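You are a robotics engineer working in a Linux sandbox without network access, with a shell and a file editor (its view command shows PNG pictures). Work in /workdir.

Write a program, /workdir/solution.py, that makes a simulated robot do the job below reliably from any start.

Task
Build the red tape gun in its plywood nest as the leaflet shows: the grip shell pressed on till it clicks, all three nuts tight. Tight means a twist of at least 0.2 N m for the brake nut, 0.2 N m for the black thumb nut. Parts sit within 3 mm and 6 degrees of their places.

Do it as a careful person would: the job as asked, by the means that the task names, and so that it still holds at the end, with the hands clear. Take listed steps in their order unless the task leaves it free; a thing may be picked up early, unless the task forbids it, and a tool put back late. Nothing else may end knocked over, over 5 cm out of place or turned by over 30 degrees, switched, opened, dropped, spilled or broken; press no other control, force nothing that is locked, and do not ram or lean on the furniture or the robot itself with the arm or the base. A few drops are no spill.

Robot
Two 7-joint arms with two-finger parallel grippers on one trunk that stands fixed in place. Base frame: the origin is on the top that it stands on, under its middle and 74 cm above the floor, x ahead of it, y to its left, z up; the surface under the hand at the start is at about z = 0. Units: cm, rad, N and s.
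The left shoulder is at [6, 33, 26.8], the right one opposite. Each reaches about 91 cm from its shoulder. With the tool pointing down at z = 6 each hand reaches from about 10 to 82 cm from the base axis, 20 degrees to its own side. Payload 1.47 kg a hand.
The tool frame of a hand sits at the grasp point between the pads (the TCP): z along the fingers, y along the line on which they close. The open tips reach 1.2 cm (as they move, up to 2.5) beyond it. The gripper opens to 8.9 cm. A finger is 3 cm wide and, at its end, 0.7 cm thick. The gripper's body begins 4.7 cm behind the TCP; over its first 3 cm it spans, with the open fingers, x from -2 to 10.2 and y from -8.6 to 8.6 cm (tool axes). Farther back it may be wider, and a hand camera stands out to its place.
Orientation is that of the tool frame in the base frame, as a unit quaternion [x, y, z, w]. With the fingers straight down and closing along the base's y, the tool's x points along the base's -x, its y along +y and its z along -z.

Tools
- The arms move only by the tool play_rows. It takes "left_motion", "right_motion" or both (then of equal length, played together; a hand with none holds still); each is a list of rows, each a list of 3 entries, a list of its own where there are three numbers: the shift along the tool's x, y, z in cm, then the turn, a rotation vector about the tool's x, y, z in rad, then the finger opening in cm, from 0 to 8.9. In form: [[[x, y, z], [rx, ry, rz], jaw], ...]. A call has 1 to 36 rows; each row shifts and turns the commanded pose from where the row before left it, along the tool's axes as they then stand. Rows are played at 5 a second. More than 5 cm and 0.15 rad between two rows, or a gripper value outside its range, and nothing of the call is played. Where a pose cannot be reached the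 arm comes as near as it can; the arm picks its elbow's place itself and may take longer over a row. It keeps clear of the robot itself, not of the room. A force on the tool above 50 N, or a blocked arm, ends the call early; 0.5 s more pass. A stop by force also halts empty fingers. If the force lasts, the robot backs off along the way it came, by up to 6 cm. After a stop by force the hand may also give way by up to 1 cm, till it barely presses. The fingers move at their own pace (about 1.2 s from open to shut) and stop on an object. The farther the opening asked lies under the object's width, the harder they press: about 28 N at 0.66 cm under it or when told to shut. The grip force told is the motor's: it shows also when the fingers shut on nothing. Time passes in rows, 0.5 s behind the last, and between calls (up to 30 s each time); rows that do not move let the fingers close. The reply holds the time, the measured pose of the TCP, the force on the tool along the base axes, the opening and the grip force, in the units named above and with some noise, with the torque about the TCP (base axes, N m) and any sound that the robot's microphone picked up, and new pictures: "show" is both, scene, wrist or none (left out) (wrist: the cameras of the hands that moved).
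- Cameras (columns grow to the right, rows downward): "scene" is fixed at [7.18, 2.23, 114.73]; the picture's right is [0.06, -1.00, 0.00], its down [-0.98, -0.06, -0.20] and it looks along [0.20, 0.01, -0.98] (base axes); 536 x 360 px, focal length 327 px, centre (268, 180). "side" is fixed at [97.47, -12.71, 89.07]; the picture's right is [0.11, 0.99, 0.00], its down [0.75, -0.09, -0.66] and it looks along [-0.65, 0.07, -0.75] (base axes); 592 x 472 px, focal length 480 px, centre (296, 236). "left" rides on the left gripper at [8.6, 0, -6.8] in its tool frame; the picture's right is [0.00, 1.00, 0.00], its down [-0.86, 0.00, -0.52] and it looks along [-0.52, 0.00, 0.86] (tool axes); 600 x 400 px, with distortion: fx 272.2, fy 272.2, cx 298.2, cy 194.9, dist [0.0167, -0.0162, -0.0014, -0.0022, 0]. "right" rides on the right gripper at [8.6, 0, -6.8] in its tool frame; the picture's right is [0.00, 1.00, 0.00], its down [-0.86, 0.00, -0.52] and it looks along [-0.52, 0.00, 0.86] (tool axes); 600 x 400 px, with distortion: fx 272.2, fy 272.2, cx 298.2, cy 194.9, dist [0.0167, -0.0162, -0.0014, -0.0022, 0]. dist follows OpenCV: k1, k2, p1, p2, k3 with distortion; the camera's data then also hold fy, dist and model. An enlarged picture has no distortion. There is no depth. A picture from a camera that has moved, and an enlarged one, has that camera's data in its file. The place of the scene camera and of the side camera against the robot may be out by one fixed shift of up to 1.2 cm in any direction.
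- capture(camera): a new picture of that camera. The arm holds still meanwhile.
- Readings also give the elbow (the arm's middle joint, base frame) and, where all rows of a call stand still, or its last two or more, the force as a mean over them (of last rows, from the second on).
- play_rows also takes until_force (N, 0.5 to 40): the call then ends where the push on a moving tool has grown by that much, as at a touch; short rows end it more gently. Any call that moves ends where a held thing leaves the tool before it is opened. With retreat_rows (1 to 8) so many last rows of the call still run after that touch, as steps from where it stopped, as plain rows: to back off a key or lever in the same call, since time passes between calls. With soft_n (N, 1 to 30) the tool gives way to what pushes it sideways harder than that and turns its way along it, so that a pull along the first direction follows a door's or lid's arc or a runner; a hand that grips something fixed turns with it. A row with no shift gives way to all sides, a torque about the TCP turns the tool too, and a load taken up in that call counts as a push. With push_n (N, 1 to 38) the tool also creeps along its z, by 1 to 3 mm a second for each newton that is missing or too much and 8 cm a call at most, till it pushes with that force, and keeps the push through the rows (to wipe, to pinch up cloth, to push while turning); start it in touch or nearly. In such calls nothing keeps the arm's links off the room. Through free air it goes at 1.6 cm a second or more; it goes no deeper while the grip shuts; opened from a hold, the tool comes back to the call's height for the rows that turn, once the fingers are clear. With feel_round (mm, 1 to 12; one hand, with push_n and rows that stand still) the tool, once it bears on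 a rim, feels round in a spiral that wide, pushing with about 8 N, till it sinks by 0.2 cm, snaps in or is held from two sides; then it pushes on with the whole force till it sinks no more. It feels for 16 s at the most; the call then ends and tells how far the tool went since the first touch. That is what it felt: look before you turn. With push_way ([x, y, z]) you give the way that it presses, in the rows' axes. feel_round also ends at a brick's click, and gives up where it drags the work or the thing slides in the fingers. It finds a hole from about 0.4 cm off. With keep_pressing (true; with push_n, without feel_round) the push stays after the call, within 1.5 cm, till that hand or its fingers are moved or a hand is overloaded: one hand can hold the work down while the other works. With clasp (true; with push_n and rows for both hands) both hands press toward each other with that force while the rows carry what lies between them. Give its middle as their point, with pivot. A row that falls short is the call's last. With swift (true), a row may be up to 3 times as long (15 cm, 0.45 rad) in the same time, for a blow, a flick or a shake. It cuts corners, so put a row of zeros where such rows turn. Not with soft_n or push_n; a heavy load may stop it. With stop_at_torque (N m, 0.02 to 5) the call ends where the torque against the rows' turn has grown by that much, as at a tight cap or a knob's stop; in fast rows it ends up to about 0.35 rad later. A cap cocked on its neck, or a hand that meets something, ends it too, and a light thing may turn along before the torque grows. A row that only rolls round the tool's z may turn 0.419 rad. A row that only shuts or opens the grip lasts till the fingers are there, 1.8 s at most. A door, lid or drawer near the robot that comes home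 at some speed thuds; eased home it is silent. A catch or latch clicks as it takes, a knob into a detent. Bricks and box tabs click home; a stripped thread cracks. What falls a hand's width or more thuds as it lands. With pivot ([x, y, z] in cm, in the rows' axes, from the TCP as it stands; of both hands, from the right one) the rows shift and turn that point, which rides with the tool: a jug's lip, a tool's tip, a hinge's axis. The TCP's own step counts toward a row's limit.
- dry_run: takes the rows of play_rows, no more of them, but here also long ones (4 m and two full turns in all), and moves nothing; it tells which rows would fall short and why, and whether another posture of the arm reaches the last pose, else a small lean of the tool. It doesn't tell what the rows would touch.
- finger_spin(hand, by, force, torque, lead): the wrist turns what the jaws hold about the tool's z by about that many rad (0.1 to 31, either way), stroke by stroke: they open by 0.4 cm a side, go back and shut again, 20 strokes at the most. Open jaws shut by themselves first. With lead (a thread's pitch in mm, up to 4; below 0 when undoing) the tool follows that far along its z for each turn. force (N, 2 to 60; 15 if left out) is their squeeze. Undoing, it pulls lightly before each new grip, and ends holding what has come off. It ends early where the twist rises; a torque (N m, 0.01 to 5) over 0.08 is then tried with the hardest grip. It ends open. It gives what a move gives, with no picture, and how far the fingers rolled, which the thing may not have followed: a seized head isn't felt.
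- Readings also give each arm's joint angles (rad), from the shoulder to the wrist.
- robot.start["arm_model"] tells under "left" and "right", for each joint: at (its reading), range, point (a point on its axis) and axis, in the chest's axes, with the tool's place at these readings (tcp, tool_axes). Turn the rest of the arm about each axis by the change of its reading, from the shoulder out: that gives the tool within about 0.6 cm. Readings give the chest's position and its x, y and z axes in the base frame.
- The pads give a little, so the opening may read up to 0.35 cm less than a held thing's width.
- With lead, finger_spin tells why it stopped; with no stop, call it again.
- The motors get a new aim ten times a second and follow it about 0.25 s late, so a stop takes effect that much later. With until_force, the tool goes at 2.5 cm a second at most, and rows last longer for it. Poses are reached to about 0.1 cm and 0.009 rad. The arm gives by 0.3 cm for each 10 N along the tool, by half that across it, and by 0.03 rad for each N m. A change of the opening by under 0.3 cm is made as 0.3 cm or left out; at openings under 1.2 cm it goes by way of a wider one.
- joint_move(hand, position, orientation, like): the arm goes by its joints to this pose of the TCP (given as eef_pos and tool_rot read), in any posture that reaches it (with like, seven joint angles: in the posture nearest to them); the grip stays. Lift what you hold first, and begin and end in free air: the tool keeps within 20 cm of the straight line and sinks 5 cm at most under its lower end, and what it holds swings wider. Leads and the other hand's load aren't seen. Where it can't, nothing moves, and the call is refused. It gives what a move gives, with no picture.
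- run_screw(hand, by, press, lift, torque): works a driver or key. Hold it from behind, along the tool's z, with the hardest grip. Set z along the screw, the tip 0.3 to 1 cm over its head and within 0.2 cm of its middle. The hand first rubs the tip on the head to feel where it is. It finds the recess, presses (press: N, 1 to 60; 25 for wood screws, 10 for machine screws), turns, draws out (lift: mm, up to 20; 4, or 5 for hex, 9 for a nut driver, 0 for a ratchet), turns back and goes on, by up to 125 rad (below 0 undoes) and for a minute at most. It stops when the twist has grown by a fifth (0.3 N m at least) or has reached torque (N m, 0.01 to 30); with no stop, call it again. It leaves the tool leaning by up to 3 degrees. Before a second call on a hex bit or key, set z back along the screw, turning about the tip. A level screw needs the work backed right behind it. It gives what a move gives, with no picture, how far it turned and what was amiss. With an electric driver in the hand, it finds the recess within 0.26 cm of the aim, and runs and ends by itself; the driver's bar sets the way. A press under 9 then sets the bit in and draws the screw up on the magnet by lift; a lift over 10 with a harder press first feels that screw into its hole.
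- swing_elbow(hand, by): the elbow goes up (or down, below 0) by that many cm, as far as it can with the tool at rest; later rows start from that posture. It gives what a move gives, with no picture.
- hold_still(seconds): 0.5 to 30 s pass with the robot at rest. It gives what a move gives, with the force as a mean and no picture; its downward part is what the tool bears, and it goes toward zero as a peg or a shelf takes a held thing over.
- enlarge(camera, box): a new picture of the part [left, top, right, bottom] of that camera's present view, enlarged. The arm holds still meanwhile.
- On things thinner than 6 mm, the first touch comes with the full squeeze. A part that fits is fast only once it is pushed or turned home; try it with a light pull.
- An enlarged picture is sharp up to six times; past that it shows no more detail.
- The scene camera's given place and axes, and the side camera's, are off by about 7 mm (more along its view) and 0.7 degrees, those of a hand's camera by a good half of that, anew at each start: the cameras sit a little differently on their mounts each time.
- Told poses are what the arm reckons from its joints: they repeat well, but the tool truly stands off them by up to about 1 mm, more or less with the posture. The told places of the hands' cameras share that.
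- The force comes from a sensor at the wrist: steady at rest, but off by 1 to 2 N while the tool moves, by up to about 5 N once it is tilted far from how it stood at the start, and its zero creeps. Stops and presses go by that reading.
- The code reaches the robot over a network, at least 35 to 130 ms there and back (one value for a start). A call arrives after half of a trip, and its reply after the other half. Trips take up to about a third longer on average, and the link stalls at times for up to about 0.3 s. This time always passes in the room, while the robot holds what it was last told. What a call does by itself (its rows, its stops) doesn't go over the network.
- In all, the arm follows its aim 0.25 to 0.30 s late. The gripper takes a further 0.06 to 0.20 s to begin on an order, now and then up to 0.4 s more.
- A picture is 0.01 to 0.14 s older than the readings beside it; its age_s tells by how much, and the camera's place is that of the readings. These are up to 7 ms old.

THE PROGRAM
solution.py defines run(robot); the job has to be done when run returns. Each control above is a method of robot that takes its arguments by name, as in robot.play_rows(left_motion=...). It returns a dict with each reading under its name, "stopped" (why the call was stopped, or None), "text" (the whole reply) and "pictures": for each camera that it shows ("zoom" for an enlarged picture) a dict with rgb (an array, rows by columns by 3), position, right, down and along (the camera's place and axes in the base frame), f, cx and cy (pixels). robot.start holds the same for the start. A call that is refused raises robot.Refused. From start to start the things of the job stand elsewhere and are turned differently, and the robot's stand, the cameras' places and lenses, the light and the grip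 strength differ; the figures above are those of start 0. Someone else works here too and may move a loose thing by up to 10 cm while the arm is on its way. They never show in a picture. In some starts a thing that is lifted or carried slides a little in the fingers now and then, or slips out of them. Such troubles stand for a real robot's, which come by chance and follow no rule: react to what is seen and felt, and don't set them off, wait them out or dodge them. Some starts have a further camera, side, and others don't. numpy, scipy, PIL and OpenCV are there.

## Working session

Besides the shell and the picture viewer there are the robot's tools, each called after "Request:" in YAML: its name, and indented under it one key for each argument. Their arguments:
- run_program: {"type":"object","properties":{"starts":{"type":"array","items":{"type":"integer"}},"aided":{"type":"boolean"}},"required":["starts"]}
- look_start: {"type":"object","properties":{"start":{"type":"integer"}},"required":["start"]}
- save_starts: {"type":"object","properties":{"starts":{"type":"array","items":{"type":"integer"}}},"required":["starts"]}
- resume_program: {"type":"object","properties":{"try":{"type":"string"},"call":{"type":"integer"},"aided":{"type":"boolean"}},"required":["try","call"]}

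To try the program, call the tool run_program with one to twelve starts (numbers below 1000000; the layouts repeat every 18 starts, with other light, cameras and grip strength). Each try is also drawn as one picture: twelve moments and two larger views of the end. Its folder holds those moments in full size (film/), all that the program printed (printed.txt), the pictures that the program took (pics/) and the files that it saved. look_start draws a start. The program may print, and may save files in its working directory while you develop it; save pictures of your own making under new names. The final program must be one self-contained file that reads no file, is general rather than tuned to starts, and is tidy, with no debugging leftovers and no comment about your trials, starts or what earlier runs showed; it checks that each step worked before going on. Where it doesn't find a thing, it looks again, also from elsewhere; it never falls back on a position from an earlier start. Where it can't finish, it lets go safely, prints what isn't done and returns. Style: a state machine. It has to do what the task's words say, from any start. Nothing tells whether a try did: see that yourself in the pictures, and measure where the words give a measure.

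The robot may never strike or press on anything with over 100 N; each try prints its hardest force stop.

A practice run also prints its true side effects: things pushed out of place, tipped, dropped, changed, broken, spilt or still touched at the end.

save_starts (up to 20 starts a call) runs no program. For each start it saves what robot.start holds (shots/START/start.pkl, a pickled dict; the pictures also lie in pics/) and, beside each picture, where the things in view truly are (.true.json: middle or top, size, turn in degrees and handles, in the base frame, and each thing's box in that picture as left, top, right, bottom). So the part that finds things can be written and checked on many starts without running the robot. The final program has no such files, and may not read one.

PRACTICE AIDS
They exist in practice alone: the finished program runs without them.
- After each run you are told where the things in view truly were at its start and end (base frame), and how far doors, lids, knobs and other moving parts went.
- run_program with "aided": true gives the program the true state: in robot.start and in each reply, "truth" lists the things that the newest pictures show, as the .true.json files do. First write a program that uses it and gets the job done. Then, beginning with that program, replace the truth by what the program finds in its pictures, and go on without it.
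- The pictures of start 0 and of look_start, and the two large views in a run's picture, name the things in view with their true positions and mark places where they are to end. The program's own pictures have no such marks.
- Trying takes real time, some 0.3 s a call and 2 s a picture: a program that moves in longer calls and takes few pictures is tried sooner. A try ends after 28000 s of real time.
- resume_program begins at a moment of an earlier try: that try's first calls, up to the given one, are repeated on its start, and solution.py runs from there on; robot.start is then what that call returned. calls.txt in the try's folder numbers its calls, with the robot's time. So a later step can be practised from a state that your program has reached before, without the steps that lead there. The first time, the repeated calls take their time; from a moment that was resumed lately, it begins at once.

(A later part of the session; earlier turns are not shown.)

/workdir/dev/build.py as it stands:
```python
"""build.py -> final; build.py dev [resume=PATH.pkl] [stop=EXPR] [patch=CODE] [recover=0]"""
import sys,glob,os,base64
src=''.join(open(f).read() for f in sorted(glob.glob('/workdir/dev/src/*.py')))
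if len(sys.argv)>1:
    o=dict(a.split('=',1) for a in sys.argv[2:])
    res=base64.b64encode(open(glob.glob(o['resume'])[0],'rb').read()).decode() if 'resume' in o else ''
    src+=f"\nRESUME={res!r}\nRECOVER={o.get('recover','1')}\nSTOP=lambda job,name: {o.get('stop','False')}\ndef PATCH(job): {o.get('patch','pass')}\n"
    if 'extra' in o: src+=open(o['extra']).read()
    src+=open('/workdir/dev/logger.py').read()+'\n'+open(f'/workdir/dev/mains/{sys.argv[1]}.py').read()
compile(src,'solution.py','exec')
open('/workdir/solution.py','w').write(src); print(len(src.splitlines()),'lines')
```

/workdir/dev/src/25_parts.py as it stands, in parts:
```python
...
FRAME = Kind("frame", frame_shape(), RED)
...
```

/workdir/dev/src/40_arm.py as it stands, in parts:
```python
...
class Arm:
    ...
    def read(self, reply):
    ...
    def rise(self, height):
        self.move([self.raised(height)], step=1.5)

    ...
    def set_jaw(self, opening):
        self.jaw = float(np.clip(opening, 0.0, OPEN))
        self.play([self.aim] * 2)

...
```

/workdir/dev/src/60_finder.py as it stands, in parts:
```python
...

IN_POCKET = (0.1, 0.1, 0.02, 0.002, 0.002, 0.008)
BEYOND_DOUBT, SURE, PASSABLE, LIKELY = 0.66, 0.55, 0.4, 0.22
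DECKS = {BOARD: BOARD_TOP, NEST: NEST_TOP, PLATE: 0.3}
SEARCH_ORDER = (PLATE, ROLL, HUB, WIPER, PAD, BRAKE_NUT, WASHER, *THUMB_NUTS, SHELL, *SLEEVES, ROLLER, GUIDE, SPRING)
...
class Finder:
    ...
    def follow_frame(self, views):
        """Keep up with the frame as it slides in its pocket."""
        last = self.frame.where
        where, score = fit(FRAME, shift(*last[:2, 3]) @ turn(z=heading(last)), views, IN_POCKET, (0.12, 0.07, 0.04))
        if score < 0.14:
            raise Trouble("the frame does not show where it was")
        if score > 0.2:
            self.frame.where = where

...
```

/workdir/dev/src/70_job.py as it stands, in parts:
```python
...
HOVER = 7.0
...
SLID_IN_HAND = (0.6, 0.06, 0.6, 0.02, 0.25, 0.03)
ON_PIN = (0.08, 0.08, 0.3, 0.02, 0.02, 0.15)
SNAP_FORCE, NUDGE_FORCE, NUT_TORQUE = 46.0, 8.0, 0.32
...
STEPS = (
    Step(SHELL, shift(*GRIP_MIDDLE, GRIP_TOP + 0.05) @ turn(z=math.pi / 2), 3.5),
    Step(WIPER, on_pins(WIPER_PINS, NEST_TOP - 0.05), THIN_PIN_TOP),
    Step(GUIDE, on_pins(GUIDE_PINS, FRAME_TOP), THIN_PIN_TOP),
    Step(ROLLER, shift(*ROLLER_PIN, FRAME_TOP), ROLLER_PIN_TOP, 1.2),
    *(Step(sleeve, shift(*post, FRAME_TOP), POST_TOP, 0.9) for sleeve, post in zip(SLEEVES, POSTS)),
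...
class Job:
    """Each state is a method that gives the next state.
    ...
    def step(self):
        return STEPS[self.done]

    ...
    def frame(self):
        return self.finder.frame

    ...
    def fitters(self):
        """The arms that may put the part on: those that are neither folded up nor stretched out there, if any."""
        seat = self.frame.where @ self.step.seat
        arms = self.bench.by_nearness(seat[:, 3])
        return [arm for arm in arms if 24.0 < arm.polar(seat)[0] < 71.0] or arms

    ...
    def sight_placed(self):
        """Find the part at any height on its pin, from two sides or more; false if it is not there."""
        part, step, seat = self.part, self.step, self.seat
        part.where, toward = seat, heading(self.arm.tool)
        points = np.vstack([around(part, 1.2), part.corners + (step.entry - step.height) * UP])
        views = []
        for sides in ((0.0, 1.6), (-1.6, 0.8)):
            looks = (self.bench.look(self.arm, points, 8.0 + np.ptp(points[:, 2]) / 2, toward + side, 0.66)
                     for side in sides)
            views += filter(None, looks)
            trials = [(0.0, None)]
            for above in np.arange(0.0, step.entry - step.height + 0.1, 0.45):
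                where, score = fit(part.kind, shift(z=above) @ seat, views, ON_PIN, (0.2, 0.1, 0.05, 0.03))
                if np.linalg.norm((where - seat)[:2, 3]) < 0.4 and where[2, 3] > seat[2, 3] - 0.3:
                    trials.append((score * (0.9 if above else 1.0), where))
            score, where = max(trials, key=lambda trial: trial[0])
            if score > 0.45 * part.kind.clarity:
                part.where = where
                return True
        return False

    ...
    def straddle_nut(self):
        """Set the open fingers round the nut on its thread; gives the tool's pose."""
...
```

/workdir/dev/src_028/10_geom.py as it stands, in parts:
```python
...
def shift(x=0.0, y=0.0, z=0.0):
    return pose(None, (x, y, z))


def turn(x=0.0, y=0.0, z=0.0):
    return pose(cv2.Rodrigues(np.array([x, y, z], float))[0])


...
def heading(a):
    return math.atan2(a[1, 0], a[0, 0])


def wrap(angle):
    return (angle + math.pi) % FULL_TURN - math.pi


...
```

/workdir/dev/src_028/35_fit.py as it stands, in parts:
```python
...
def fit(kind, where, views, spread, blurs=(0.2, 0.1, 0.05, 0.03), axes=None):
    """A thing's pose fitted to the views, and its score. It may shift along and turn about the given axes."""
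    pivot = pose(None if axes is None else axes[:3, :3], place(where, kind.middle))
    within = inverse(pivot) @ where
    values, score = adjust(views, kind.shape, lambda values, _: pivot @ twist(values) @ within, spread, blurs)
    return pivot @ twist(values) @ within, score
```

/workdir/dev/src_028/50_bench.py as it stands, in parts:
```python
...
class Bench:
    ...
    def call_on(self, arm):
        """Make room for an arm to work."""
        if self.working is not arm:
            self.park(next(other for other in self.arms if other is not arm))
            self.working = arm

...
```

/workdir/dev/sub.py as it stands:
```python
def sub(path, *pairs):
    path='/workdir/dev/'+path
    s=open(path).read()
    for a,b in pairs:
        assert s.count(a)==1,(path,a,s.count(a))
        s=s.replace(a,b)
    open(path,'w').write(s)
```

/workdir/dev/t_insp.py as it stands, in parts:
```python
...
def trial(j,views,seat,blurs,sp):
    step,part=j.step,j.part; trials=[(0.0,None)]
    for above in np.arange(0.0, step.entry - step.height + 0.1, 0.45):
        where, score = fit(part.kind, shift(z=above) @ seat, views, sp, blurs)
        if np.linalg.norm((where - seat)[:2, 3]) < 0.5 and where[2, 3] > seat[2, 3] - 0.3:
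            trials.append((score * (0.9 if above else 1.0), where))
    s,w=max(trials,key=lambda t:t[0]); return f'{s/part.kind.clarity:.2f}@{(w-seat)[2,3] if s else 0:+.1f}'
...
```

```bash
cd /workdir/dev; PYTHONPATH=. python - <<'EOF'
from sub import sub
sub('src/70_job.py',
 ("ON_PIN = (0.08, 0.08, 0.3, 0.02, 0.02, 0.15)","ON_PIN = (0.3, 0.3, 0.1, 0.01, 0.01, 0.15)"),
 ("views, ON_PIN, (0.2, 0.1, 0.05, 0.03))","views, ON_PIN, (0.4, 0.3, 0.2, 0.1, 0.05, 0.03))"),
 ("np.linalg.norm((where - seat)[:2, 3]) < 0.4 and","np.linalg.norm((where - seat)[:2, 3]) < 0.5 and"))
sub('src/60_finder.py',
 ("IN_POCKET = (0.1, 0.1, 0.02, 0.002, 0.002, 0.008)\n","IN_POCKET = (0.1, 0.1, 0.02, 0.002, 0.002, 0.008)\nSLID_IN_POCKET = (0.3, 0.3, 0.02, 0.002, 0.002, 0.03)\n"),
 ('''        last = self.frame.where
        where, score = fit(FRAME, shift(*last[:2, 3]) @ turn(z=heading(last)), views, IN_POCKET, (0.12, 0.07, 0.04))
''','''        last = shift(*self.frame.where[:2, 3]) @ turn(z=heading(self.frame.where))
        where, score = max(fit(FRAME, last, views, IN_POCKET, (0.12, 0.07, 0.04)),
                           fit(FRAME, last, views, SLID_IN_POCKET, (0.25, 0.18, 0.12, 0.07, 0.04)),
                           key=lambda trial: trial[1])
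'''))
EOF
awk 'length>120 {print FILENAME": "FNR}' src/*.py; cd ..; cat dev/src/10_geom.py dev/src/20_frame.py
```

```text
import contextlib
import functools
import itertools
import math
from dataclasses import dataclass

import cv2
import numpy as np
from scipy.optimize import least_squares
from scipy.spatial.transform import Rotation

UP = np.array([0.0, 0.0, 1.0])
FULL_TURN = 2 * math.pi


# ---------------------------------------------------------------- poses (4 x 4 matrices, cm)

def pose(rotation=None, position=(0.0, 0.0, 0.0)):
    result = np.eye(4)
    if rotation is not None:
        result[:3, :3] = rotation
    result[:3, 3] = position
    return result


def shift(x=0.0, y=0.0, z=0.0):
    return pose(None, (x, y, z))


def turn(x=0.0, y=0.0, z=0.0):
    return pose(cv2.Rodrigues(np.array([x, y, z], float))[0])


def twist(values):
    """The pose of three shifts and a rotation vector."""
    return shift(*values[:3]) @ turn(*values[3:6])


def inverse(a):
    return pose(a[:3, :3].T, -a[:3, :3].T @ a[:3, 3])


def place(a, points):
    return np.asarray(points, float) @ a[:3, :3].T + a[:3, 3]


def rotation_between(a, b):
    """The rotation vector from pose a to pose b, in a's axes."""
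    return Rotation.from_matrix(a[:3, :3].T @ b[:3, :3]).as_rotvec()


def angle_between(a, b):
    return float(np.linalg.norm(rotation_between(a, b)))


def distance(a, b):
    return float(np.linalg.norm(a[:3, 3] - b[:3, 3]))


def blend(a, b, share):
    turned = a @ turn(*(share * rotation_between(a, b)))
    return pose(turned[:3, :3], (1 - share) * a[:3, 3] + share * b[:3, 3])


def in_steps(waypoints, step, swing):
    """The poses after the first waypoint, at most step and swing apart."""
    poses = []
    for a, b in zip(waypoints, waypoints[1:]):
        count = math.ceil(max(distance(a, b) / step, angle_between(a, b) / swing) - 1e-6)
        poses += [blend(a, b, (index + 1) / count) for index in range(count)]
    return poses or waypoints[-1:]


def heading(a):
    return math.atan2(a[1, 0], a[0, 0])


def wrap(angle):
    return (angle + math.pi) % FULL_TURN - math.pi


def lean(a):
    """How far a pose's z is off the vertical."""
    return math.acos(min(1.0, max(-1.0, a[2, 2])))


def unit(vectors):
    vectors = np.asarray(vectors, float)
    return vectors / np.maximum(np.linalg.norm(vectors, axis=-1, keepdims=True), 1e-9)


def ring(centre, radius, count=16):
    angles = np.arange(count) * FULL_TURN / count
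    return np.asarray(centre, float) + radius * np.c_[np.cos(angles), np.sin(angles)]


def rectangle(x0, x1, y0, y1):
    return np.array([[x0, y0], [x1, y0], [x1, y1], [x0, y1]], float)


def stadium(half_span, radius, count=7):
    """The outline round two circles at y = +-half_span."""
    angles = np.linspace(0, math.pi, count)
    end = np.c_[radius * np.cos(angles), half_span + radius * np.sin(angles)]
    return np.vstack([end, -end])


def strip(a, b, width):
    """The outline of a wall from a to b."""
    a, b = np.asarray(a, float), np.asarray(b, float)
    side = unit([a[1] - b[1], b[0] - a[0]]) * width / 2
    return np.array([a - side, b - side, b + side, a + side])


def at_height(outline, z):
    return np.c_[outline, np.full(len(outline), z)]


# ---------------------------------------------------------------- shapes

class Shape:
    """A rigid thing: edges that a camera can see, and convex blocks that hide and collide."""

    def __init__(self, spacing=0.25):
        self.spacing = spacing
        self.points = np.zeros((0, 3))
        self.tangents = np.zeros((0, 3))
        self.red = np.zeros(0, bool)
        self.rod_points = np.zeros((0, 4))
        self.planes = np.zeros((0, 1, 4))
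        self.hulls = []
        self.corners = np.zeros((0, 3))
        self.skin = np.zeros((0, 3))

    def _add_edge(self, points, tangents):
        self.points = np.vstack([self.points, points])
        self.tangents = np.vstack([self.tangents, unit(tangents)])
        self.red = np.r_[self.red, np.zeros(len(points), bool)]
        return self

    def mark_red(self):
        """The edges so far run anticlockwise round a red face."""
        self.red[:] = True
        return self

    def _steps(self, length, least=1):
        count = max(least, round(length / self.spacing))
        return (np.arange(count) + 0.5) / count

    def line(self, a, b):
        a, b = np.asarray(a, float), np.asarray(b, float)
        steps = self._steps(np.linalg.norm(b - a))[:, None]
        return self._add_edge(a + steps * (b - a), np.tile(b - a, (len(steps), 1)))

    def path(self, outline, z, closed=True):
        corners = at_height(outline, z)
        for a, b in list(zip(corners, np.roll(corners, -1, 0)))[:None if closed else -1]:
            self.line(a, b)
        return self

    def circle(self, centre, radius, z, start=0.0, sweep=FULL_TURN):
        angles = start + sweep * self._steps(radius * sweep, round(2 * sweep))
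        outward = np.c_[np.cos(angles), np.sin(angles)]
        return self._add_edge(at_height(np.asarray(centre) + radius * outward, z),
                              at_height(outward[:, ::-1] * [-1, 1], 0.0))

    def rod(self, centre, radius, z0, z1):
        """The two sides of an upright cylinder, whose places depend on the viewer."""
        heights = z0 + (z1 - z0) * self._steps((z1 - z0) / 1.5)
        rows = [[*centre, z, side * radius] for z in heights for side in (-1, 1)]
        self.rod_points = np.vstack([self.rod_points, rows])
        return self

    def block(self, outline, z0, z1):
        """An upright convex prism; the outline runs anticlockwise."""
        outline = np.asarray(outline, float)
        normals = unit((np.roll(outline, -1, 0) - outline)[:, ::-1] * [1, -1])
        sides = np.c_[normals, np.zeros(len(outline)), -(normals * outline).sum(1)]
        planes = np.vstack([sides, [0, 0, 1, -z1], [0, 0, -1, z0]])
        faces = max(len(planes), self.planes.shape[1])
        self.planes = np.array([np.resize(block, (faces, 4)) for block in (*self.planes, planes)])
        bottom, top = at_height(outline, z0), at_height(outline, z1)
        self.hulls.append(np.vstack([bottom, top]))
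        self.corners = np.vstack(self.hulls)
        for a, b in (*zip(top, bottom), *zip(top, np.roll(top, 1, 0))):
            count = math.ceil(np.linalg.norm(b - a) / max(0.8, 2 * self.spacing))
            self.skin = np.vstack([self.skin, np.linspace(a, b, count, endpoint=False)])
        return self

    def cylinder(self, centre, radius, z0, z1):
        self.circle(centre, radius, z0).circle(centre, radius, z1).rod(centre, radius, z0, z1)
        return self.block(ring(centre, radius), z0, z1)

    def inside(self):
        """Some points spread through the blocks."""
        points = np.random.default_rng(0).uniform(self.corners.min(0), self.corners.max(0), (3000, 3))
        return points[self.gap(points) < -0.02][:80]

    def edges(self, eye):
        """Edge points, tangents and red marks for a viewer at eye, hidden ones included."""
        axis, radius = self.rod_points[:, :3], self.rod_points[:, 3:]
        toward = (eye - axis) * [1, 1, 0]
        sine = np.clip(radius / np.maximum(np.linalg.norm(toward, axis=1, keepdims=True), 1e-6), -1, 1)
        toward = unit(toward)
        sides = axis + radius * (sine * toward + np.sqrt(1 - sine ** 2) * np.cross(UP, toward))
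        return (np.vstack([self.points, sides]), np.vstack([self.tangents, np.tile(UP, (len(sides), 1))]),
                np.r_[self.red, np.zeros(len(sides), bool)])

    def hides(self, points, eye, margin=-0.015):
        """Which points lie behind one of the blocks, grown by margin, as seen from eye."""
        normals, offsets = self.planes[..., :3], self.planes[..., 3:] - margin
        near = normals @ points.T + offsets
        change = near - (normals @ eye)[..., None] - offsets
        share = near / np.where(np.abs(change) < 1e-9, 1e-9, change)
        enter = np.where(change > -1e-9, share, 0.0).max(1)
        leave = np.where(change > -1e-9, 1.0, share).min(1)
        return (np.maximum(enter, 0.0) < np.minimum(leave, 1.0)).any(0)

    def gap(self, points):
        """For each point, no more than its distance from the blocks; negative inside."""
        return (self.planes[..., :3] @ points.T + self.planes[..., 3:]).max(1).min(0)


# ---------------------------------------------------------------- the frame and its nest
# The frame's axes: the origin is on the table under the spindle, y runs along the grip, z is up.

FRAME_TOP = 1.2
NEST_TOP = 1.4
NEST_OUTLINE = rectangle(-4.97, 14.78, -8.88, 20.25)
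GRIP_MIDDLE, GRIP_TOP, STUD_SPAN = (1.2, 12.5), 2.6, 3.3
SPINDLE, SPINDLE_TOP = (0.0, 0.0), 9.0
POSTS, POST_TOP = ((6.4, 6.2), (8.2, -3.6)), 7.9
ROLLER_PIN, ROLLER_PIN_TOP = (9.2, 1.2), 7.0
GUIDE_PINS, WIPER_PINS, THIN_PIN_TOP = ((8.4, 4.6), (10.6, 3.8)), ((10.8, -1.4), (11.4, -3.0)), 5.2
FRAME_OUTLINE = np.array([
    [2.09, -1.62], [6.33, -2.4], [6.86, -2.72], [7.22, -4.11], [7.64, -4.55], [8.26, -4.7], [11.69, -4.06],
    [12.26, -3.68], [12.51, -3.08], [11.7, 3.85], [11.52, 4.35], [11.01, 4.82], [7.46, 6.85], [6.81, 7.31],
    [3.02, 8.26]])


def frame_shape():
    shape = Shape(0.2)
    shape.path(FRAME_OUTLINE, FRAME_TOP, closed=False).line((-0.07, 7.09, FRAME_TOP), (-0.8, 2.53, FRAME_TOP))
    shape.circle(SPINDLE, 2.57, FRAME_TOP, 1.95, 3.55).mark_red()
    for a, b in zip(FRAME_OUTLINE[:-1], FRAME_OUTLINE[1:]):
        beside = 0.3 * unit([b[1] - a[1], a[0] - b[0]])
        shape.block(strip(a + beside, b + beside, 0.36), 1.0, NEST_TOP)
    shape.path(stadium(4.13, 1.57, 13) + GRIP_MIDDLE, GRIP_TOP)
    shape.block(stadium(4.1, 1.6) + GRIP_MIDDLE, FRAME_TOP, GRIP_TOP)
    for along in (-STUD_SPAN, STUD_SPAN):
        stud = np.add(GRIP_MIDDLE, (0, along))
        shape.circle(stud, 0.29, 3.48).block(ring(stud, 0.35, 8), GRIP_TOP, 3.4)
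    pins = [(SPINDLE, 0.4, SPINDLE_TOP), (ROLLER_PIN, 0.3, ROLLER_PIN_TOP)]
    pins += [(post, 0.3, POST_TOP) for post in POSTS]
    pins += [(pin, 0.2, THIN_PIN_TOP) for pin in GUIDE_PINS + WIPER_PINS]
    for centre, radius, top in pins:
        shape.circle(centre, radius - 0.1, top).rod(centre, radius, FRAME_TOP + 0.2, top - 0.3)
        shape.block(ring(centre, radius, 8), FRAME_TOP, top - 0.1)
    return shape


def nest_shape():
    shape = Shape(0.5).path(NEST_OUTLINE, NEST_TOP - 0.02)
    for screw in ((9.0, -7.59), (-3.68, -7.59), (-3.68, 18.94)):
        shape.circle(screw, 0.39, NEST_TOP + 0.07)
    for x0, x1, y0, y1 in ((4.0, 14.78, 9.0, 20.25), (-4.97, -3.4, -8.88, 20.25), (-4.97, 14.78, -8.88, -5.4)):
        shape.block(rectangle(x0, x1, y0, y1), 0.0, NEST_TOP - 0.04)
    return shape.block(NEST_OUTLINE, 0.0, FRAME_TOP - 0.1)
```

```bash
cd /workdir; cat dev/src/25_parts.py dev/src/30_view.py; cat dev/logger.py
```

```text
# ---------------------------------------------------------------- the parts
# A part's origin is the middle of its (first) hole on its underside; z is up when it is fitted.

UPRIGHT, ON_SIDE, UPSIDE_DOWN = pose(), turn(x=math.pi / 2), turn(x=math.pi)
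THIN = 0.5


@dataclass(eq=False)
class Grip:
    """A way to pinch a part: the tool's axes at the point between the pads, and how far the tips go past it.

    The pads bear on the stretch bearing of the z of these axes, at places stagger apart along x, and may sit
    up to slack off. play is how much wider the fingers come. A grip that is not exact only serves to move the part.
    It is of no use while its z points more steeply up than the sine most_upward.
    """
    axes: np.ndarray
    width: float
    depth: float
    bearing: tuple
    stagger: float = 0.0
    slack: float = 1.0
    play: float = 1.2
    exact: bool = True
    most_upward: float = 2.0


@dataclass
class Colour:
    """Bounds of the hue, the saturation, the brightness, and the share of a thing that has this colour.

    A faint colour is hard to judge in a view with little of the grey table in it.
    """
    hue: tuple = (-9.0, 9.0)
    saturation: tuple = (-1.0, 9.0)
    brightness: tuple = (-9.0, 9.0)
    share: tuple = (0.4, 1.0)
    is_faint: bool = False

    def likeness(self, view):
        result = 1.0
        for tint, (low, high) in zip(view.tints, (self.hue, self.saturation, self.brightness)):
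            result = result * np.clip(0.5 + np.minimum(tint - low, high - tint) / 0.15, 0.0, 1.0)
        return result


RED = Colour((-0.8, -0.25), (0.3, 9.0))
GREEN = Colour((0.8, 2.4), (0.18, 9.0))
BLUE = Colour((2.8, 3.9), (0.15, 9.0), share=(0.1, 1.0))
YELLOW = Colour((0.2, 0.55), (0.75, 9.0), share=(0.62, 1.0))
BRASS_CORE = Colour((0.2, 0.55), (0.7, 9.0), share=(0.04, 0.6))
WOOD = Colour((-0.05, 0.3), (0.33, 0.75))
CREAM = Colour((-0.15, 0.45), (0.05, 0.33), share=(0.3, 1.0), is_faint=True)
ANY_COLOUR = Colour()
BLACK = Colour(saturation=(-1.0, 0.3), brightness=(-9.0, -0.2))


@dataclass(eq=False)
class Kind:
    """A kind of thing.

    It looks the same after a turn by period about its z (0: after any turn), and upside down if two_way.
    perch is the height of the rest it is supplied on.
    clarity is the score that a right fit in a close view usually gets.
    cores are the middles of those of its pieces that look the same after half a turn.
    """
    name: str
    shape: Shape
    colour: Colour = None
    period: float = FULL_TURN
    grips: tuple = ()
    two_way: bool = False
    perch: float = 0.0
    clarity: float = 0.6
    cores: tuple = ()

    def __post_init__(self):
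        low, high = self.shape.corners.min(0), self.shape.corners.max(0)
        self.middle = (low + high) / 2
        self.radius = float(np.linalg.norm(self.shape.corners - self.middle, axis=1).max())

    def turned_over(self, where):
        """The poses after half a turn about each of its axes, through its middle or one of its cores."""
        return [where @ shift(*pivot) @ turn(*(math.pi * axis)) @ inverse(shift(*pivot))
                for pivot in (self.middle, *self.cores) for axis in np.eye(3)]

    def resting(self, attitude=UPRIGHT, floor=0.0):
        """The pose in this attitude with the middle over the origin and the foot on the floor."""
        where = pose(attitude[:3, :3]) @ shift(*-self.middle)
        return shift(z=floor - place(where, self.shape.corners)[:, 2].min()) @ where


@dataclass(eq=False)
class Thing:
    kind: Kind
    where: np.ndarray

    @property
    def centre(self):
        return place(self.where, self.kind.middle)

    @property
    def corners(self):
        return place(self.where, self.kind.shape.corners)


def grip_on(spot, across, width, heights, **more):
    """A grip from above; heights are the two ends of the side that it bears on, and where the tips go."""
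    low, high, tips = heights
    across, middle = unit([*across, 0.0]), (max(low, tips) + high) / 2
    axes = pose(np.c_[np.cross(UP, across), across, -UP], (*spot, middle))
    return Grip(axes, width, middle - tips, (middle - high, middle - low), **more)


def grips_round(width, heights, offset=0.0, **more):
    """Grips from every side of a round part, offset from its axis where they take its wall."""
    return tuple(grip_on(offset * way, way, width, heights, **more) for way in ring((0, 0), 1.0, 24))


def grips_across(spot, way, width, heights, **more):
    return tuple(grip_on(spot, side * np.array(way), width, heights, **more) for side in (1, -1))


def grips_by_ends(radius, height, spot=(0.0, 0.0)):
    """Grips on the top and the underside of a part that lies on its side."""
    return tuple(Grip(shift(*spot, height / 2) @ side, height, radius, (-radius, radius), exact=False)
                 for side in (ON_SIDE, inverse(ON_SIDE)))


def tube_kind(name, colour, radius, hole, height, grips, **more):
    shape = Shape(min(0.2, radius / 4)).cylinder((0, 0), radius, 0.0, height)
    shape.circle((0, 0), hole, height).circle((0, 0), hole, 0.0)
    if height > THIN:
        grips += grips_by_ends(radius, height)
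    return Kind(name, shape, colour, 0.0, grips, two_way=True, **more)


def nut_kind(name, colour, hole):
    outward = ring((0, 0), 1.0, 72)
    lobes = 0.07 * np.cos(np.arange(72) * FULL_TURN / 6)[:, None] * outward
    shape = Shape(0.12).path(1.19 * outward + lobes, 1.5).path(1.25 * outward + lobes, 0.34)
    shape.block(ring((0, 0), 1.17), 0.34, 1.48).block(ring((0, 0), 0.75, 8), 0.0, 0.34)
    shape.circle((0, 0), 0.75, 1.5).circle((0, 0), hole, 1.5)
    shape.circle((0, 0), 0.75, 0.0).circle((0, 0), hole, 0.0)
    grips = grips_round(2.58, (0.34, 1.5, 0.25)) + grips_by_ends(0.75, 1.5)
    return Kind(name, shape, colour, FULL_TURN / 12, grips)


def blade_kind(name, colour, span, bend, tip):
    """Two tubes, span apart and joined by a web, with a bent tail on the second."""
    height, shape = 5.0, Shape(0.15)
    for centre in ((0, 0), (span, 0)):
        shape.cylinder(centre, 0.55, 0.0, height).circle(centre, 0.25, height).circle(centre, 0.25, 0.0)
    root = np.array([span, 0]) + 0.53 * unit(np.subtract(bend, (span, 0)))
    for wall in (strip((0.53, 0), (span - 0.53, 0), 0.25), strip(root, bend, 0.17), strip(bend, tip, 0.17)):
        shape.block(wall, 0.0, height)
        for z in (0.0, height):
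            shape.path(wall[:2], z, closed=False).path(wall[2:], z, closed=False)
    shape.rod(tip, 0.085, 0.0, height)
    grips = grips_across((span / 2, 0), (0, 1), 1.1, (0.0, height, 3.0), slack=1.35 - span / 2)
    for angle, heights in itertools.product(np.arange(-3, 4) * 0.2, ((0.0, height, 2.2), (0.0, 3.6, 0.6))):
        ways = turn(z=angle)[:2, :2]
        along, aside = tip @ ways
        if abs(aside) < 1.3:
            grips += grips_across(ways @ ((along - 0.47) / 2, aside / 2), ways[:, 0], along + 0.63, heights,
                                  stagger=aside, exact=False)
    grips += grips_by_ends(0.55, height, (span / 2, 0))
    return Kind(name, shape, colour, FULL_TURN, grips, cores=((span / 2, 0.0, height / 2),))


def shell_kind():
    top, foot, body = (stadium(4.1, *more)[::-1, ::-1] for more in ((1.56, 13), (1.7, 13), (1.66,)))
    shape = Shape(0.25).path(top, 1.75).path(foot, 0.05).block(body, 0.05, 1.7)
    shape.circle((STUD_SPAN, 0), 0.4, 0.0).circle((-STUD_SPAN, 0), 0.4, 0.0)
    grips = ()
    for spot in ((0.0, 0.0), (2.0, 0.0), (-2.0, 0.0), (3.7, 0.0), (-3.7, 0.0)):
        grips += grips_across(spot, (0, 1), 3.4, (0.0, 1.6, 0.4), exact=abs(spot[0]) < 3.0)
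        grips += grips_by_ends(1.5, 1.75, spot)
    return Kind("grip shell", shape, BLACK, math.pi, grips, clarity=0.42)


def plate_kind():
    outline = np.array([
        [-3.01, 6.06], [-3.37, 5.92], [-3.68, 5.64], [-3.85, 5.28], [-3.87, 4.76], [-3.45, 2.45], [-2.92, 1.43],
        [-2.52, 0.12], [-2.4, -1.31], [-2.52, -2.5], [-2.11, -4.8], [-1.95, -5.34], [-1.55, -5.74], [-1.2, -5.87],
        [-0.79, -5.88], [2.39, -5.28], [2.69, -5.17], [3.01, -4.94], [3.26, -4.59], [3.32, -3.97], [2.56, 2.55],
        [2.38, 3.12], [1.91, 3.59], [-2.47, 6.04], [-2.68, 6.08]])
    shape = Shape(0.2).path(outline, 0.3)
    for hole, radius in ((POSTS[0], 0.36), (POSTS[1], 0.36), (ROLLER_PIN, 0.39)):
        shape.circle(np.subtract(hole, ROLLER_PIN), radius, 0.3)
    shape.block(outline[[0, 3, 5, 6, 20, 22]], 0.0, 0.28).block(outline[[6, 8, 11, 14, 17, 19, 20]], 0.0, 0.28)
    grips = grips_across((0.2, -0.3), (0.993, 0.116), 5.4, (0.0, 0.3, -0.35), slack=0.0)
    grips += grips_across((0.275, -2.17), (0.993, 0.116), 5.6, (0.0, 0.3, -0.35), exact=False)
    return Kind("side plate", shape, RED, FULL_TURN, grips, perch=1.2)


def hub_kind():
    shape = Shape(0.25).circle((0, 0), 4.3, 0.15).block(ring((0, 0), 4.3), 0.0, 0.13)
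    shape.cylinder((0, 0), 3.66, 0.15, 2.95).circle((0, 0), 3.52, 2.95)
    shape.circle((0, 0), 1.1, 4.0).circle((0, 0), 0.45, 4.0).rod((0, 0), 1.1, 3.0, 4.0)
    shape.block(ring((0, 0), 1.1), 2.95, 4.0)
    shape.circle((0, 0), 0.45, 0.0)
    grips = grips_round(2.2, (3.0, 4.0, 3.15), slack=0.0) + grips_round(7.32, (0.15, 2.95, 1.6), slack=0.0)
    grips += tuple(Grip(turn(z=spin), 8.6, 1.5, (0.0, 0.15), exact=False, most_upward=0.5)
                   for spin in np.arange(24) * FULL_TURN / 24)
    return Kind("tape hub", shape, BLACK, 0.0, grips, clarity=0.42)


def roll_kind():
    height, outer, inner = 4.8, ring((0, 0), 4.6), ring((0, 0), 3.87)
    shape = Shape(0.3).rod((0, 0), 4.6, 0.0, height)
    for radius in (4.6, 4.01, 3.8):
        shape.circle((0, 0), radius, height).circle((0, 0), radius, 0.0)
    for index in range(len(outer)):
        shape.block([inner[index - 1], outer[index - 1], outer[index], inner[index]], 0.0, height)
    grips = grips_round(1.11, (0.0, height, 3.3), offset=4.05, slack=0.0) + grips_by_ends(4.6, height)
    return Kind("tape roll", shape, BLUE, 0.0, grips, two_way=True)


def board_kind():
    shape = Shape(0.4).path(BOARD_OUTLINE, BOARD_TOP).block(BOARD_OUTLINE, 0.0, BOARD_TOP - 0.02)
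    for peg in ((8.7, 6.5), (8.7, 0.5), (8.7, -5.95), (-0.3, 6.0), (1.2, -1.45), (-8.3, 0.1)):
        shape.block(ring(peg, 0.22, 6), BOARD_TOP, 2.4)
    for pedestal, radius, rim in (((-8.3, 6.0), 1.2, 1.8), ((-8.3, -5.75), 0.8, 1.1)):
        shape.block(ring(pedestal, radius, 8), BOARD_TOP, 1.75).circle(pedestal, rim, 2.2)
    return Kind("peg board", shape, WOOD, math.pi)


def plate_rest_kind():
    shape = Shape(0.4).block(rectangle(-0.4, 0.4, -2.55, 2.55), 0.0, 1.15)
    for bar in (rectangle(-3.9, 3.9, 2.55, 3.3), rectangle(-3.9, 3.9, -3.3, -2.55)):
        shape.block(bar, 0.0, 1.15)
    return Kind("plate rest", shape)


def leaflet_kind():
    """The leaflet on its stand; its own y is up and its z runs along its foot."""
    foot, top, half = (0.0, 0.1), (13.9, 26.3), 21.0
    corners = [(*foot, -half), (*foot, half), (*top, half), (*top, -half)]
    shape = Shape(0.8).block([(0.05, 0.0), (19.3, 0.0), (14.0, 26.3)], -half, half)
    for a, b in zip(corners, corners[1:] + corners[:1]):
        shape.line(a, b)
    return Kind("leaflet", shape)


def next_bench_kind():
    """The space to keep out of on the right of this job's area, from the frame's middle: the next job stands there."""
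    shape = Shape(1.0).block(rectangle(-14.0, 6.0, -100.0, -SIDEWAYS - 1.0), 0.0, 8.5)
    return Kind("next bench", shape.block(rectangle(12.0, 34.0, -100.0, -SIDEWAYS - 9.0), 0.0, 27.0))


SIDEWAYS = 49.0
BOARD_OUTLINE, BOARD_TOP = rectangle(-11.75, 11.75, -9.5, 9.5), 1.0
SHELL = shell_kind()
WIPER = blade_kind("tape wiper", GREEN, 1.709, (3.73, -0.24), (6.17, 0.04))
GUIDE = blade_kind("tape guide", ANY_COLOUR, 2.341, (3.39, -0.76), (3.91, -1.73))
ROLLER = tube_kind("rubber roller", ANY_COLOUR, 1.4, 0.35, 5.0, grips_round(2.8, (0.0, 5.0, 3.0), play=1.0))
SLEEVES = [tube_kind("spacer sleeve", CREAM, 0.65, 0.35, 5.2, grips_round(1.3, (0.0, 5.2, 3.2))) for _ in POSTS]
PLATE = plate_kind()
THUMB_NUTS = [nut_kind("black thumb nut", BRASS_CORE, 0.33) for _ in POSTS]
PAD = tube_kind("brake pad", CREAM, 1.8, 0.45, 0.4, grips_round(3.6, (0.0, 0.4, -0.2)), perch=1.8)
HUB = hub_kind()
ROLL = roll_kind()
SPRING = tube_kind("brake spring", ANY_COLOUR, 0.68, 0.52, 1.2, grips_round(1.36, (0.0, 1.2, 0.2)), clarity=0.55)
WASHER = tube_kind("brass washer", YELLOW, 1.1, 0.45, 0.4, grips_round(2.2, (0.0, 0.4, -0.2)), perch=1.8)
BRAKE_NUT = nut_kind("brake nut", YELLOW, 0.43)
FRAME = Kind("frame", frame_shape(), RED)
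NEST = Kind("nest", nest_shape())
BOARD = board_kind()
PLATE_REST = plate_rest_kind()
LEAFLET = leaflet_kind()
NEXT_BENCH = next_bench_kind()


# ---------------------------------------------------------------- pictures and edge fitting

REDNESS = np.array([1.0, -1.5, 0.5])
DIRECTIONS = 8


def in_sight(points, eye, things):
    """Which points are not behind one of the things, as seen from eye."""
    seen = np.ones(len(points), bool)
    rays = unit(points - eye)
    for thing in things:
        near = seen & (np.linalg.norm(np.cross(rays, thing.centre - eye), axis=1) < thing.kind.radius)
        if near.any():
            back = inverse(thing.where)
            seen[near] = ~thing.kind.shape.hides(place(back, points[near]), place(back, eye))
    return seen


def contrast(layer, width):
    """In percent, how far each pixel lies above the mean of a square of this width."""
    return np.round(100 * (layer - cv2.blur(layer, (width, width)))).astype(np.int8)


def direction_of(normals):
    return np.round(np.arctan2(normals[:, 1], normals[:, 0]) * DIRECTIONS / math.pi).astype(int) % DIRECTIONS


class View:
    """An undistorted picture, the pose of its camera, and the hand and things that may stand in its way."""

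    def __init__(self, picture, camera, hand, things):
        self.camera, self.hand, self.things = camera, hand, things
        self.focal = picture["f"]
        self.centre = np.array([picture["cx"], picture["cy"]]) - 0.5
        self.rgb = cv2.GaussianBlur(picture["rgb"].astype(np.float32), (0, 0), 0.9)
        sharp = self.rgb - 0.6 * cv2.GaussianBlur(self.rgb, (0, 0), 2.5)
        self.slopes = (cv2.Sobel(sharp, -1, 1, 0, scale=0.125), cv2.Sobel(sharp, -1, 0, 1, scale=0.125))
        self.noise = max(0.2, float(np.median(np.linalg.norm(self.slopes[0][::3, ::3], axis=2))))
        self.responses = {}

    def tints(self):
        """Per pixel: the hue, the saturation and the brightness against the grey table."""
        logs = np.log(self.rgb + 8.0)
        chroma = np.stack([logs[..., 0] - logs[..., 2], 2 * logs[..., 1] - logs[..., 0] - logs[..., 2]], -1)
        chroma *= np.float32([1.0, 0.577])
        grey = np.linalg.norm(chroma, axis=2) < 0.25
        if grey.any():
            chroma -= np.median(chroma[grey], axis=0)
        light = logs.mean(2)
        hue = (np.arctan2(chroma[..., 1], chroma[..., 0]) + 1.5) % FULL_TURN - 1.5
        return hue, np.linalg.norm(chroma, axis=2), light - np.median(light)

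    def edge_field(self):
        """Per pixel: an edge's strength (0 to 1), and that times the cosine and sine of twice its direction."""
        uu, uv, vv = ((a * b).sum(2) for a, b in itertools.combinations_with_replacement(self.slopes, 2))
        return np.array([uu + vv, uu - vv, 2 * uv]) / (uu + vv + (3 * self.noise) ** 2)

    def unexplained(self, floor, skip=None):
        """Per pixel: 0 where a known thing shows, else 1; of things no higher than floor, only the rims count."""
        mask = np.ones(self.rgb.shape[:2], np.float32)
        for thing in (self.hand, *self.things):
            for hull in thing.kind.shape.hulls if thing.kind is not skip else ():
                points = place(thing.where, hull)
                outline = cv2.convexHull(np.clip(self.project(points), -5000, 5000).astype(np.int32))
                cv2.polylines(mask, [outline], True, 0.0, 7)
                if points[:, 2].max() > floor:
                    cv2.fillConvexPoly(mask, outline, 0.0)
        return mask

    def edge_layers(self, size, mask=1.0):
        """For each direction, per pixel: how much more than round about there is such an edge within size (px)."""
        _, cosine, sine = self.edge_field * mask
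        disc = cv2.getStructuringElement(cv2.MORPH_ELLIPSE, (2 * size - 1, 2 * size - 1))
        return np.array([contrast(cv2.dilate(np.maximum(0, cosine * math.cos(angle) + sine * math.sin(angle)) ** 2,
                                             disc), 6 * size + 9)
                         for angle in np.arange(DIRECTIONS) * FULL_TURN / DIRECTIONS])

    def edge_response(self, pixels, normals, tolerance):
        """How well edges of these normals show within tolerance (px) of the pixels."""
        size = max(1, round(tolerance))
        if size not in self.responses:
            self.responses[size] = np.pad(self.edge_layers(size), ((0, 0), (1, 1), (1, 1)))
        layers = self.responses[size]
        index = np.clip(pixels + 1.5, 0, np.array(layers.shape[:0:-1]) - 1).astype(int)
        return layers[direction_of(normals), index[..., 1], index[..., 0]] * np.float32(0.01)

    def project(self, points):
        local = place(inverse(self.camera), points)
        return self.centre + self.focal * local[..., :2] / np.maximum(local[..., 2:], 0.5)

    def pixels_per_cm(self, point):
        return self.focal / max(1.0, float(place(inverse(self.camera), point)[2]))

    def contains(self, pixels, border=3):
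        height, width = self.rgb.shape[:2]
        return ((pixels >= border) & (pixels < [width - border, height - border])).all(-1)

    def sees(self, points, skip=None):
        """Which points are in the picture and not behind anything other than the shape skip."""
        seen = self.contains(self.project(points))
        blockers = [thing for thing in (self.hand, *self.things) if thing.kind.shape is not skip]
        seen[seen] = in_sight(points[seen], self.camera[:3, 3], blockers)
        return seen

    def visible_edges(self, shape, where, blocked=True):
        """The shape's edge points that show (own frame), their pixels, picture normals and red marks."""
        eye = place(inverse(where), self.camera[:3, 3])
        points, tangents, red = shape.edges(eye)
        keep = ~shape.hides(points, eye)
        if blocked:
            keep &= self.sees(place(where, points), skip=shape)
        points, tangents = points[keep], tangents[keep]
        pixels = self.project(place(where, points))
        along = unit(self.project(place(where, points + 0.01 * tangents)) - pixels)
        return points, pixels, along[:, ::-1] * [1, -1], red[keep]

    def sample(self, image, pixels):
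        pixels = pixels.astype(np.float32)
        return cv2.remap(image, pixels[..., 0], pixels[..., 1], cv2.INTER_LINEAR,
                         borderMode=cv2.BORDER_REPLICATE)

    def edges_across(self, pixels, normals, red, reach, count=4):
        """The strongest picture edges along each normal: their offsets (px) and strengths (0 to 1)."""
        steps = np.arange(-math.ceil(reach) - 1, math.ceil(reach) + 2)
        line = pixels[:, None] + steps[:, None] * normals[:, None]
        aside = 1.5 * (normals[:, ::-1] * [1, -1])[:, None]
        du, dv = (sum(self.sample(slope, line + k * aside) for k in (-1, 0, 1)) / 3 for slope in self.slopes)
        nu, nv = normals[:, 0, None, None], normals[:, 1, None, None]
        rise = du * nu + dv * nv
        across = np.linalg.norm(rise, axis=2)
        level = across - np.linalg.norm(du * nv - dv * nu, axis=2)
        across[red] = level[red] = rise[red] @ REDNESS
        before, here, after = across[:, :-2], across[:, 1:-1], across[:, 2:]
        level = np.where((here >= before) & (here > after), level[:, 1:-1], 0.0)
        level = np.where(level > np.maximum(self.noise, 0.12 * level.max(1, keepdims=True)), level, 0.0)
        offsets = steps[1:-1] + 0.5 * (before - after) / np.minimum(before - 2 * here + after, -1e-6)
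        best = np.argsort(-level, axis=1)[:, :count]
        level = np.take_along_axis(level, best, 1)
        offsets = np.where(level > 0, np.take_along_axis(offsets, best, 1), 1e3)
        return offsets, level ** 2 / (level ** 2 + (3 * self.noise) ** 2)


class Match:
    """A shape's edges paired with the picture edges near them in one view."""

    def __init__(self, view, shape, where, reach):
        self.view = view
        self.points, self.pixels, self.normals, red = view.visible_edges(shape, where)
        self.scale = view.pixels_per_cm(place(where, shape.corners.mean(0)))
        if len(self.points):
            self.offsets, self.strengths = view.edges_across(self.pixels, self.normals, red,
                                                             max(3.0, reach * self.scale))

    def moved(self, where):
        """How far (px) each edge point has gone along its normal with the shape at where."""
        return ((self.view.project(place(where, self.points)) - self.pixels) * self.normals).sum(1)

    def errors(self, moved, blur):
        """The offset of the likeliest picture edge of each point, and how far it is trusted."""
        misses = self.offsets - moved[:, None]
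        trust = self.strengths / (1 + (misses / max(1.0, blur * self.scale)) ** 2) ** 2
        best = trust.argmax(1)[:, None]
        return np.take_along_axis(misses, best, 1)[:, 0], np.take_along_axis(trust, best, 1)[:, 0]

import pickle as _pk
class Logged:
    """dev only: records every call and reply"""
    def __init__(s,robot):
        s._r=robot; s.start=robot.start; s.Refused=robot.Refused; s._f=open('log.pkl','wb'); s._n=0; s.t=0
        s._dump('start',{},robot.start)
    def _dump(s,name,k,r):
        q={a:b for a,b in r.items() if a!='pictures'}
        q['pictures']={c:{a:b for a,b in p.items() if a!='rgb'} for c,p in r.get('pictures',{}).items()}
        q['n']=s._n; s.t=r.get('t',s.t)
        _pk.dump((name,k,q),s._f); s._f.flush()
    def __getattr__(s,name):
        fn=getattr(s._r,name)
        def call(**k):
            try: r=fn(**k)
            except s.Refused as e:
                s._dump(name,k,{'refused':str(e)}); print('   refused',name,str(e)[:200]); raise
            s._n+=1; s._dump(name,k,r)
            for key in r:
                if 'sound' in key or 'heard' in key: print('   SOUND',key,r[key])
            return r
        return call
```

```bash
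cd /workdir; cat > dev/exp/torque.py <<'EOF'

def install_torque(job):
    orig=Job.finish
    def finish(j):
        if j.done==len(STEPS) and not getattr(j,'tested',0):
            j.tested=1
            for i in (7,8,14):
              try:
                j.done=i; step=STEPS[i]
                j.part=next(t for t in j.bench.things if t.kind is step.kind)
                j.arm=arm=j.fitters()[0]; j.bench.call_on(arm)
                j.straddle_nut(); arm.set_jaw(0.0)
                still=[[0,0,0],[0,0,0],0.0]; key=f'{arm.hand}_motion'
                r=arm.read(j.robot.play_rows(**{key:[still]*3},show='none')); t0=r[f'{arm.hand}_torque'][2]; h0=heading(arm.tool); out=[]
                for k in range(30):
                    r=arm.read(j.robot.play_rows(**{key:[[[0,0,0],[0,0,0.008],0.0],still,still]},show='none'))
                    t=r[f'{arm.hand}_torque'][2]-t0; out.append(f'{wrap(heading(arm.tool)-h0):.3f}:{t:.3f}')
                    if abs(t)>0.40: break
                print('TORQUE',step.kind.name,f'zero {t0:.3f}',' '.join(out))
                arm.set_jaw(3.8); arm.rise(HOVER)
              except Trouble as e: print('TORQUE test failed',e)
            j.done=len(STEPS)
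        return orig(j)
    Job.finish=finish
EOF
python dev/build.py dev extra=dev/exp/torque.py patch='install_torque(job)'; cp -r dev/src dev/src_029
```

```text
2473 lines
```

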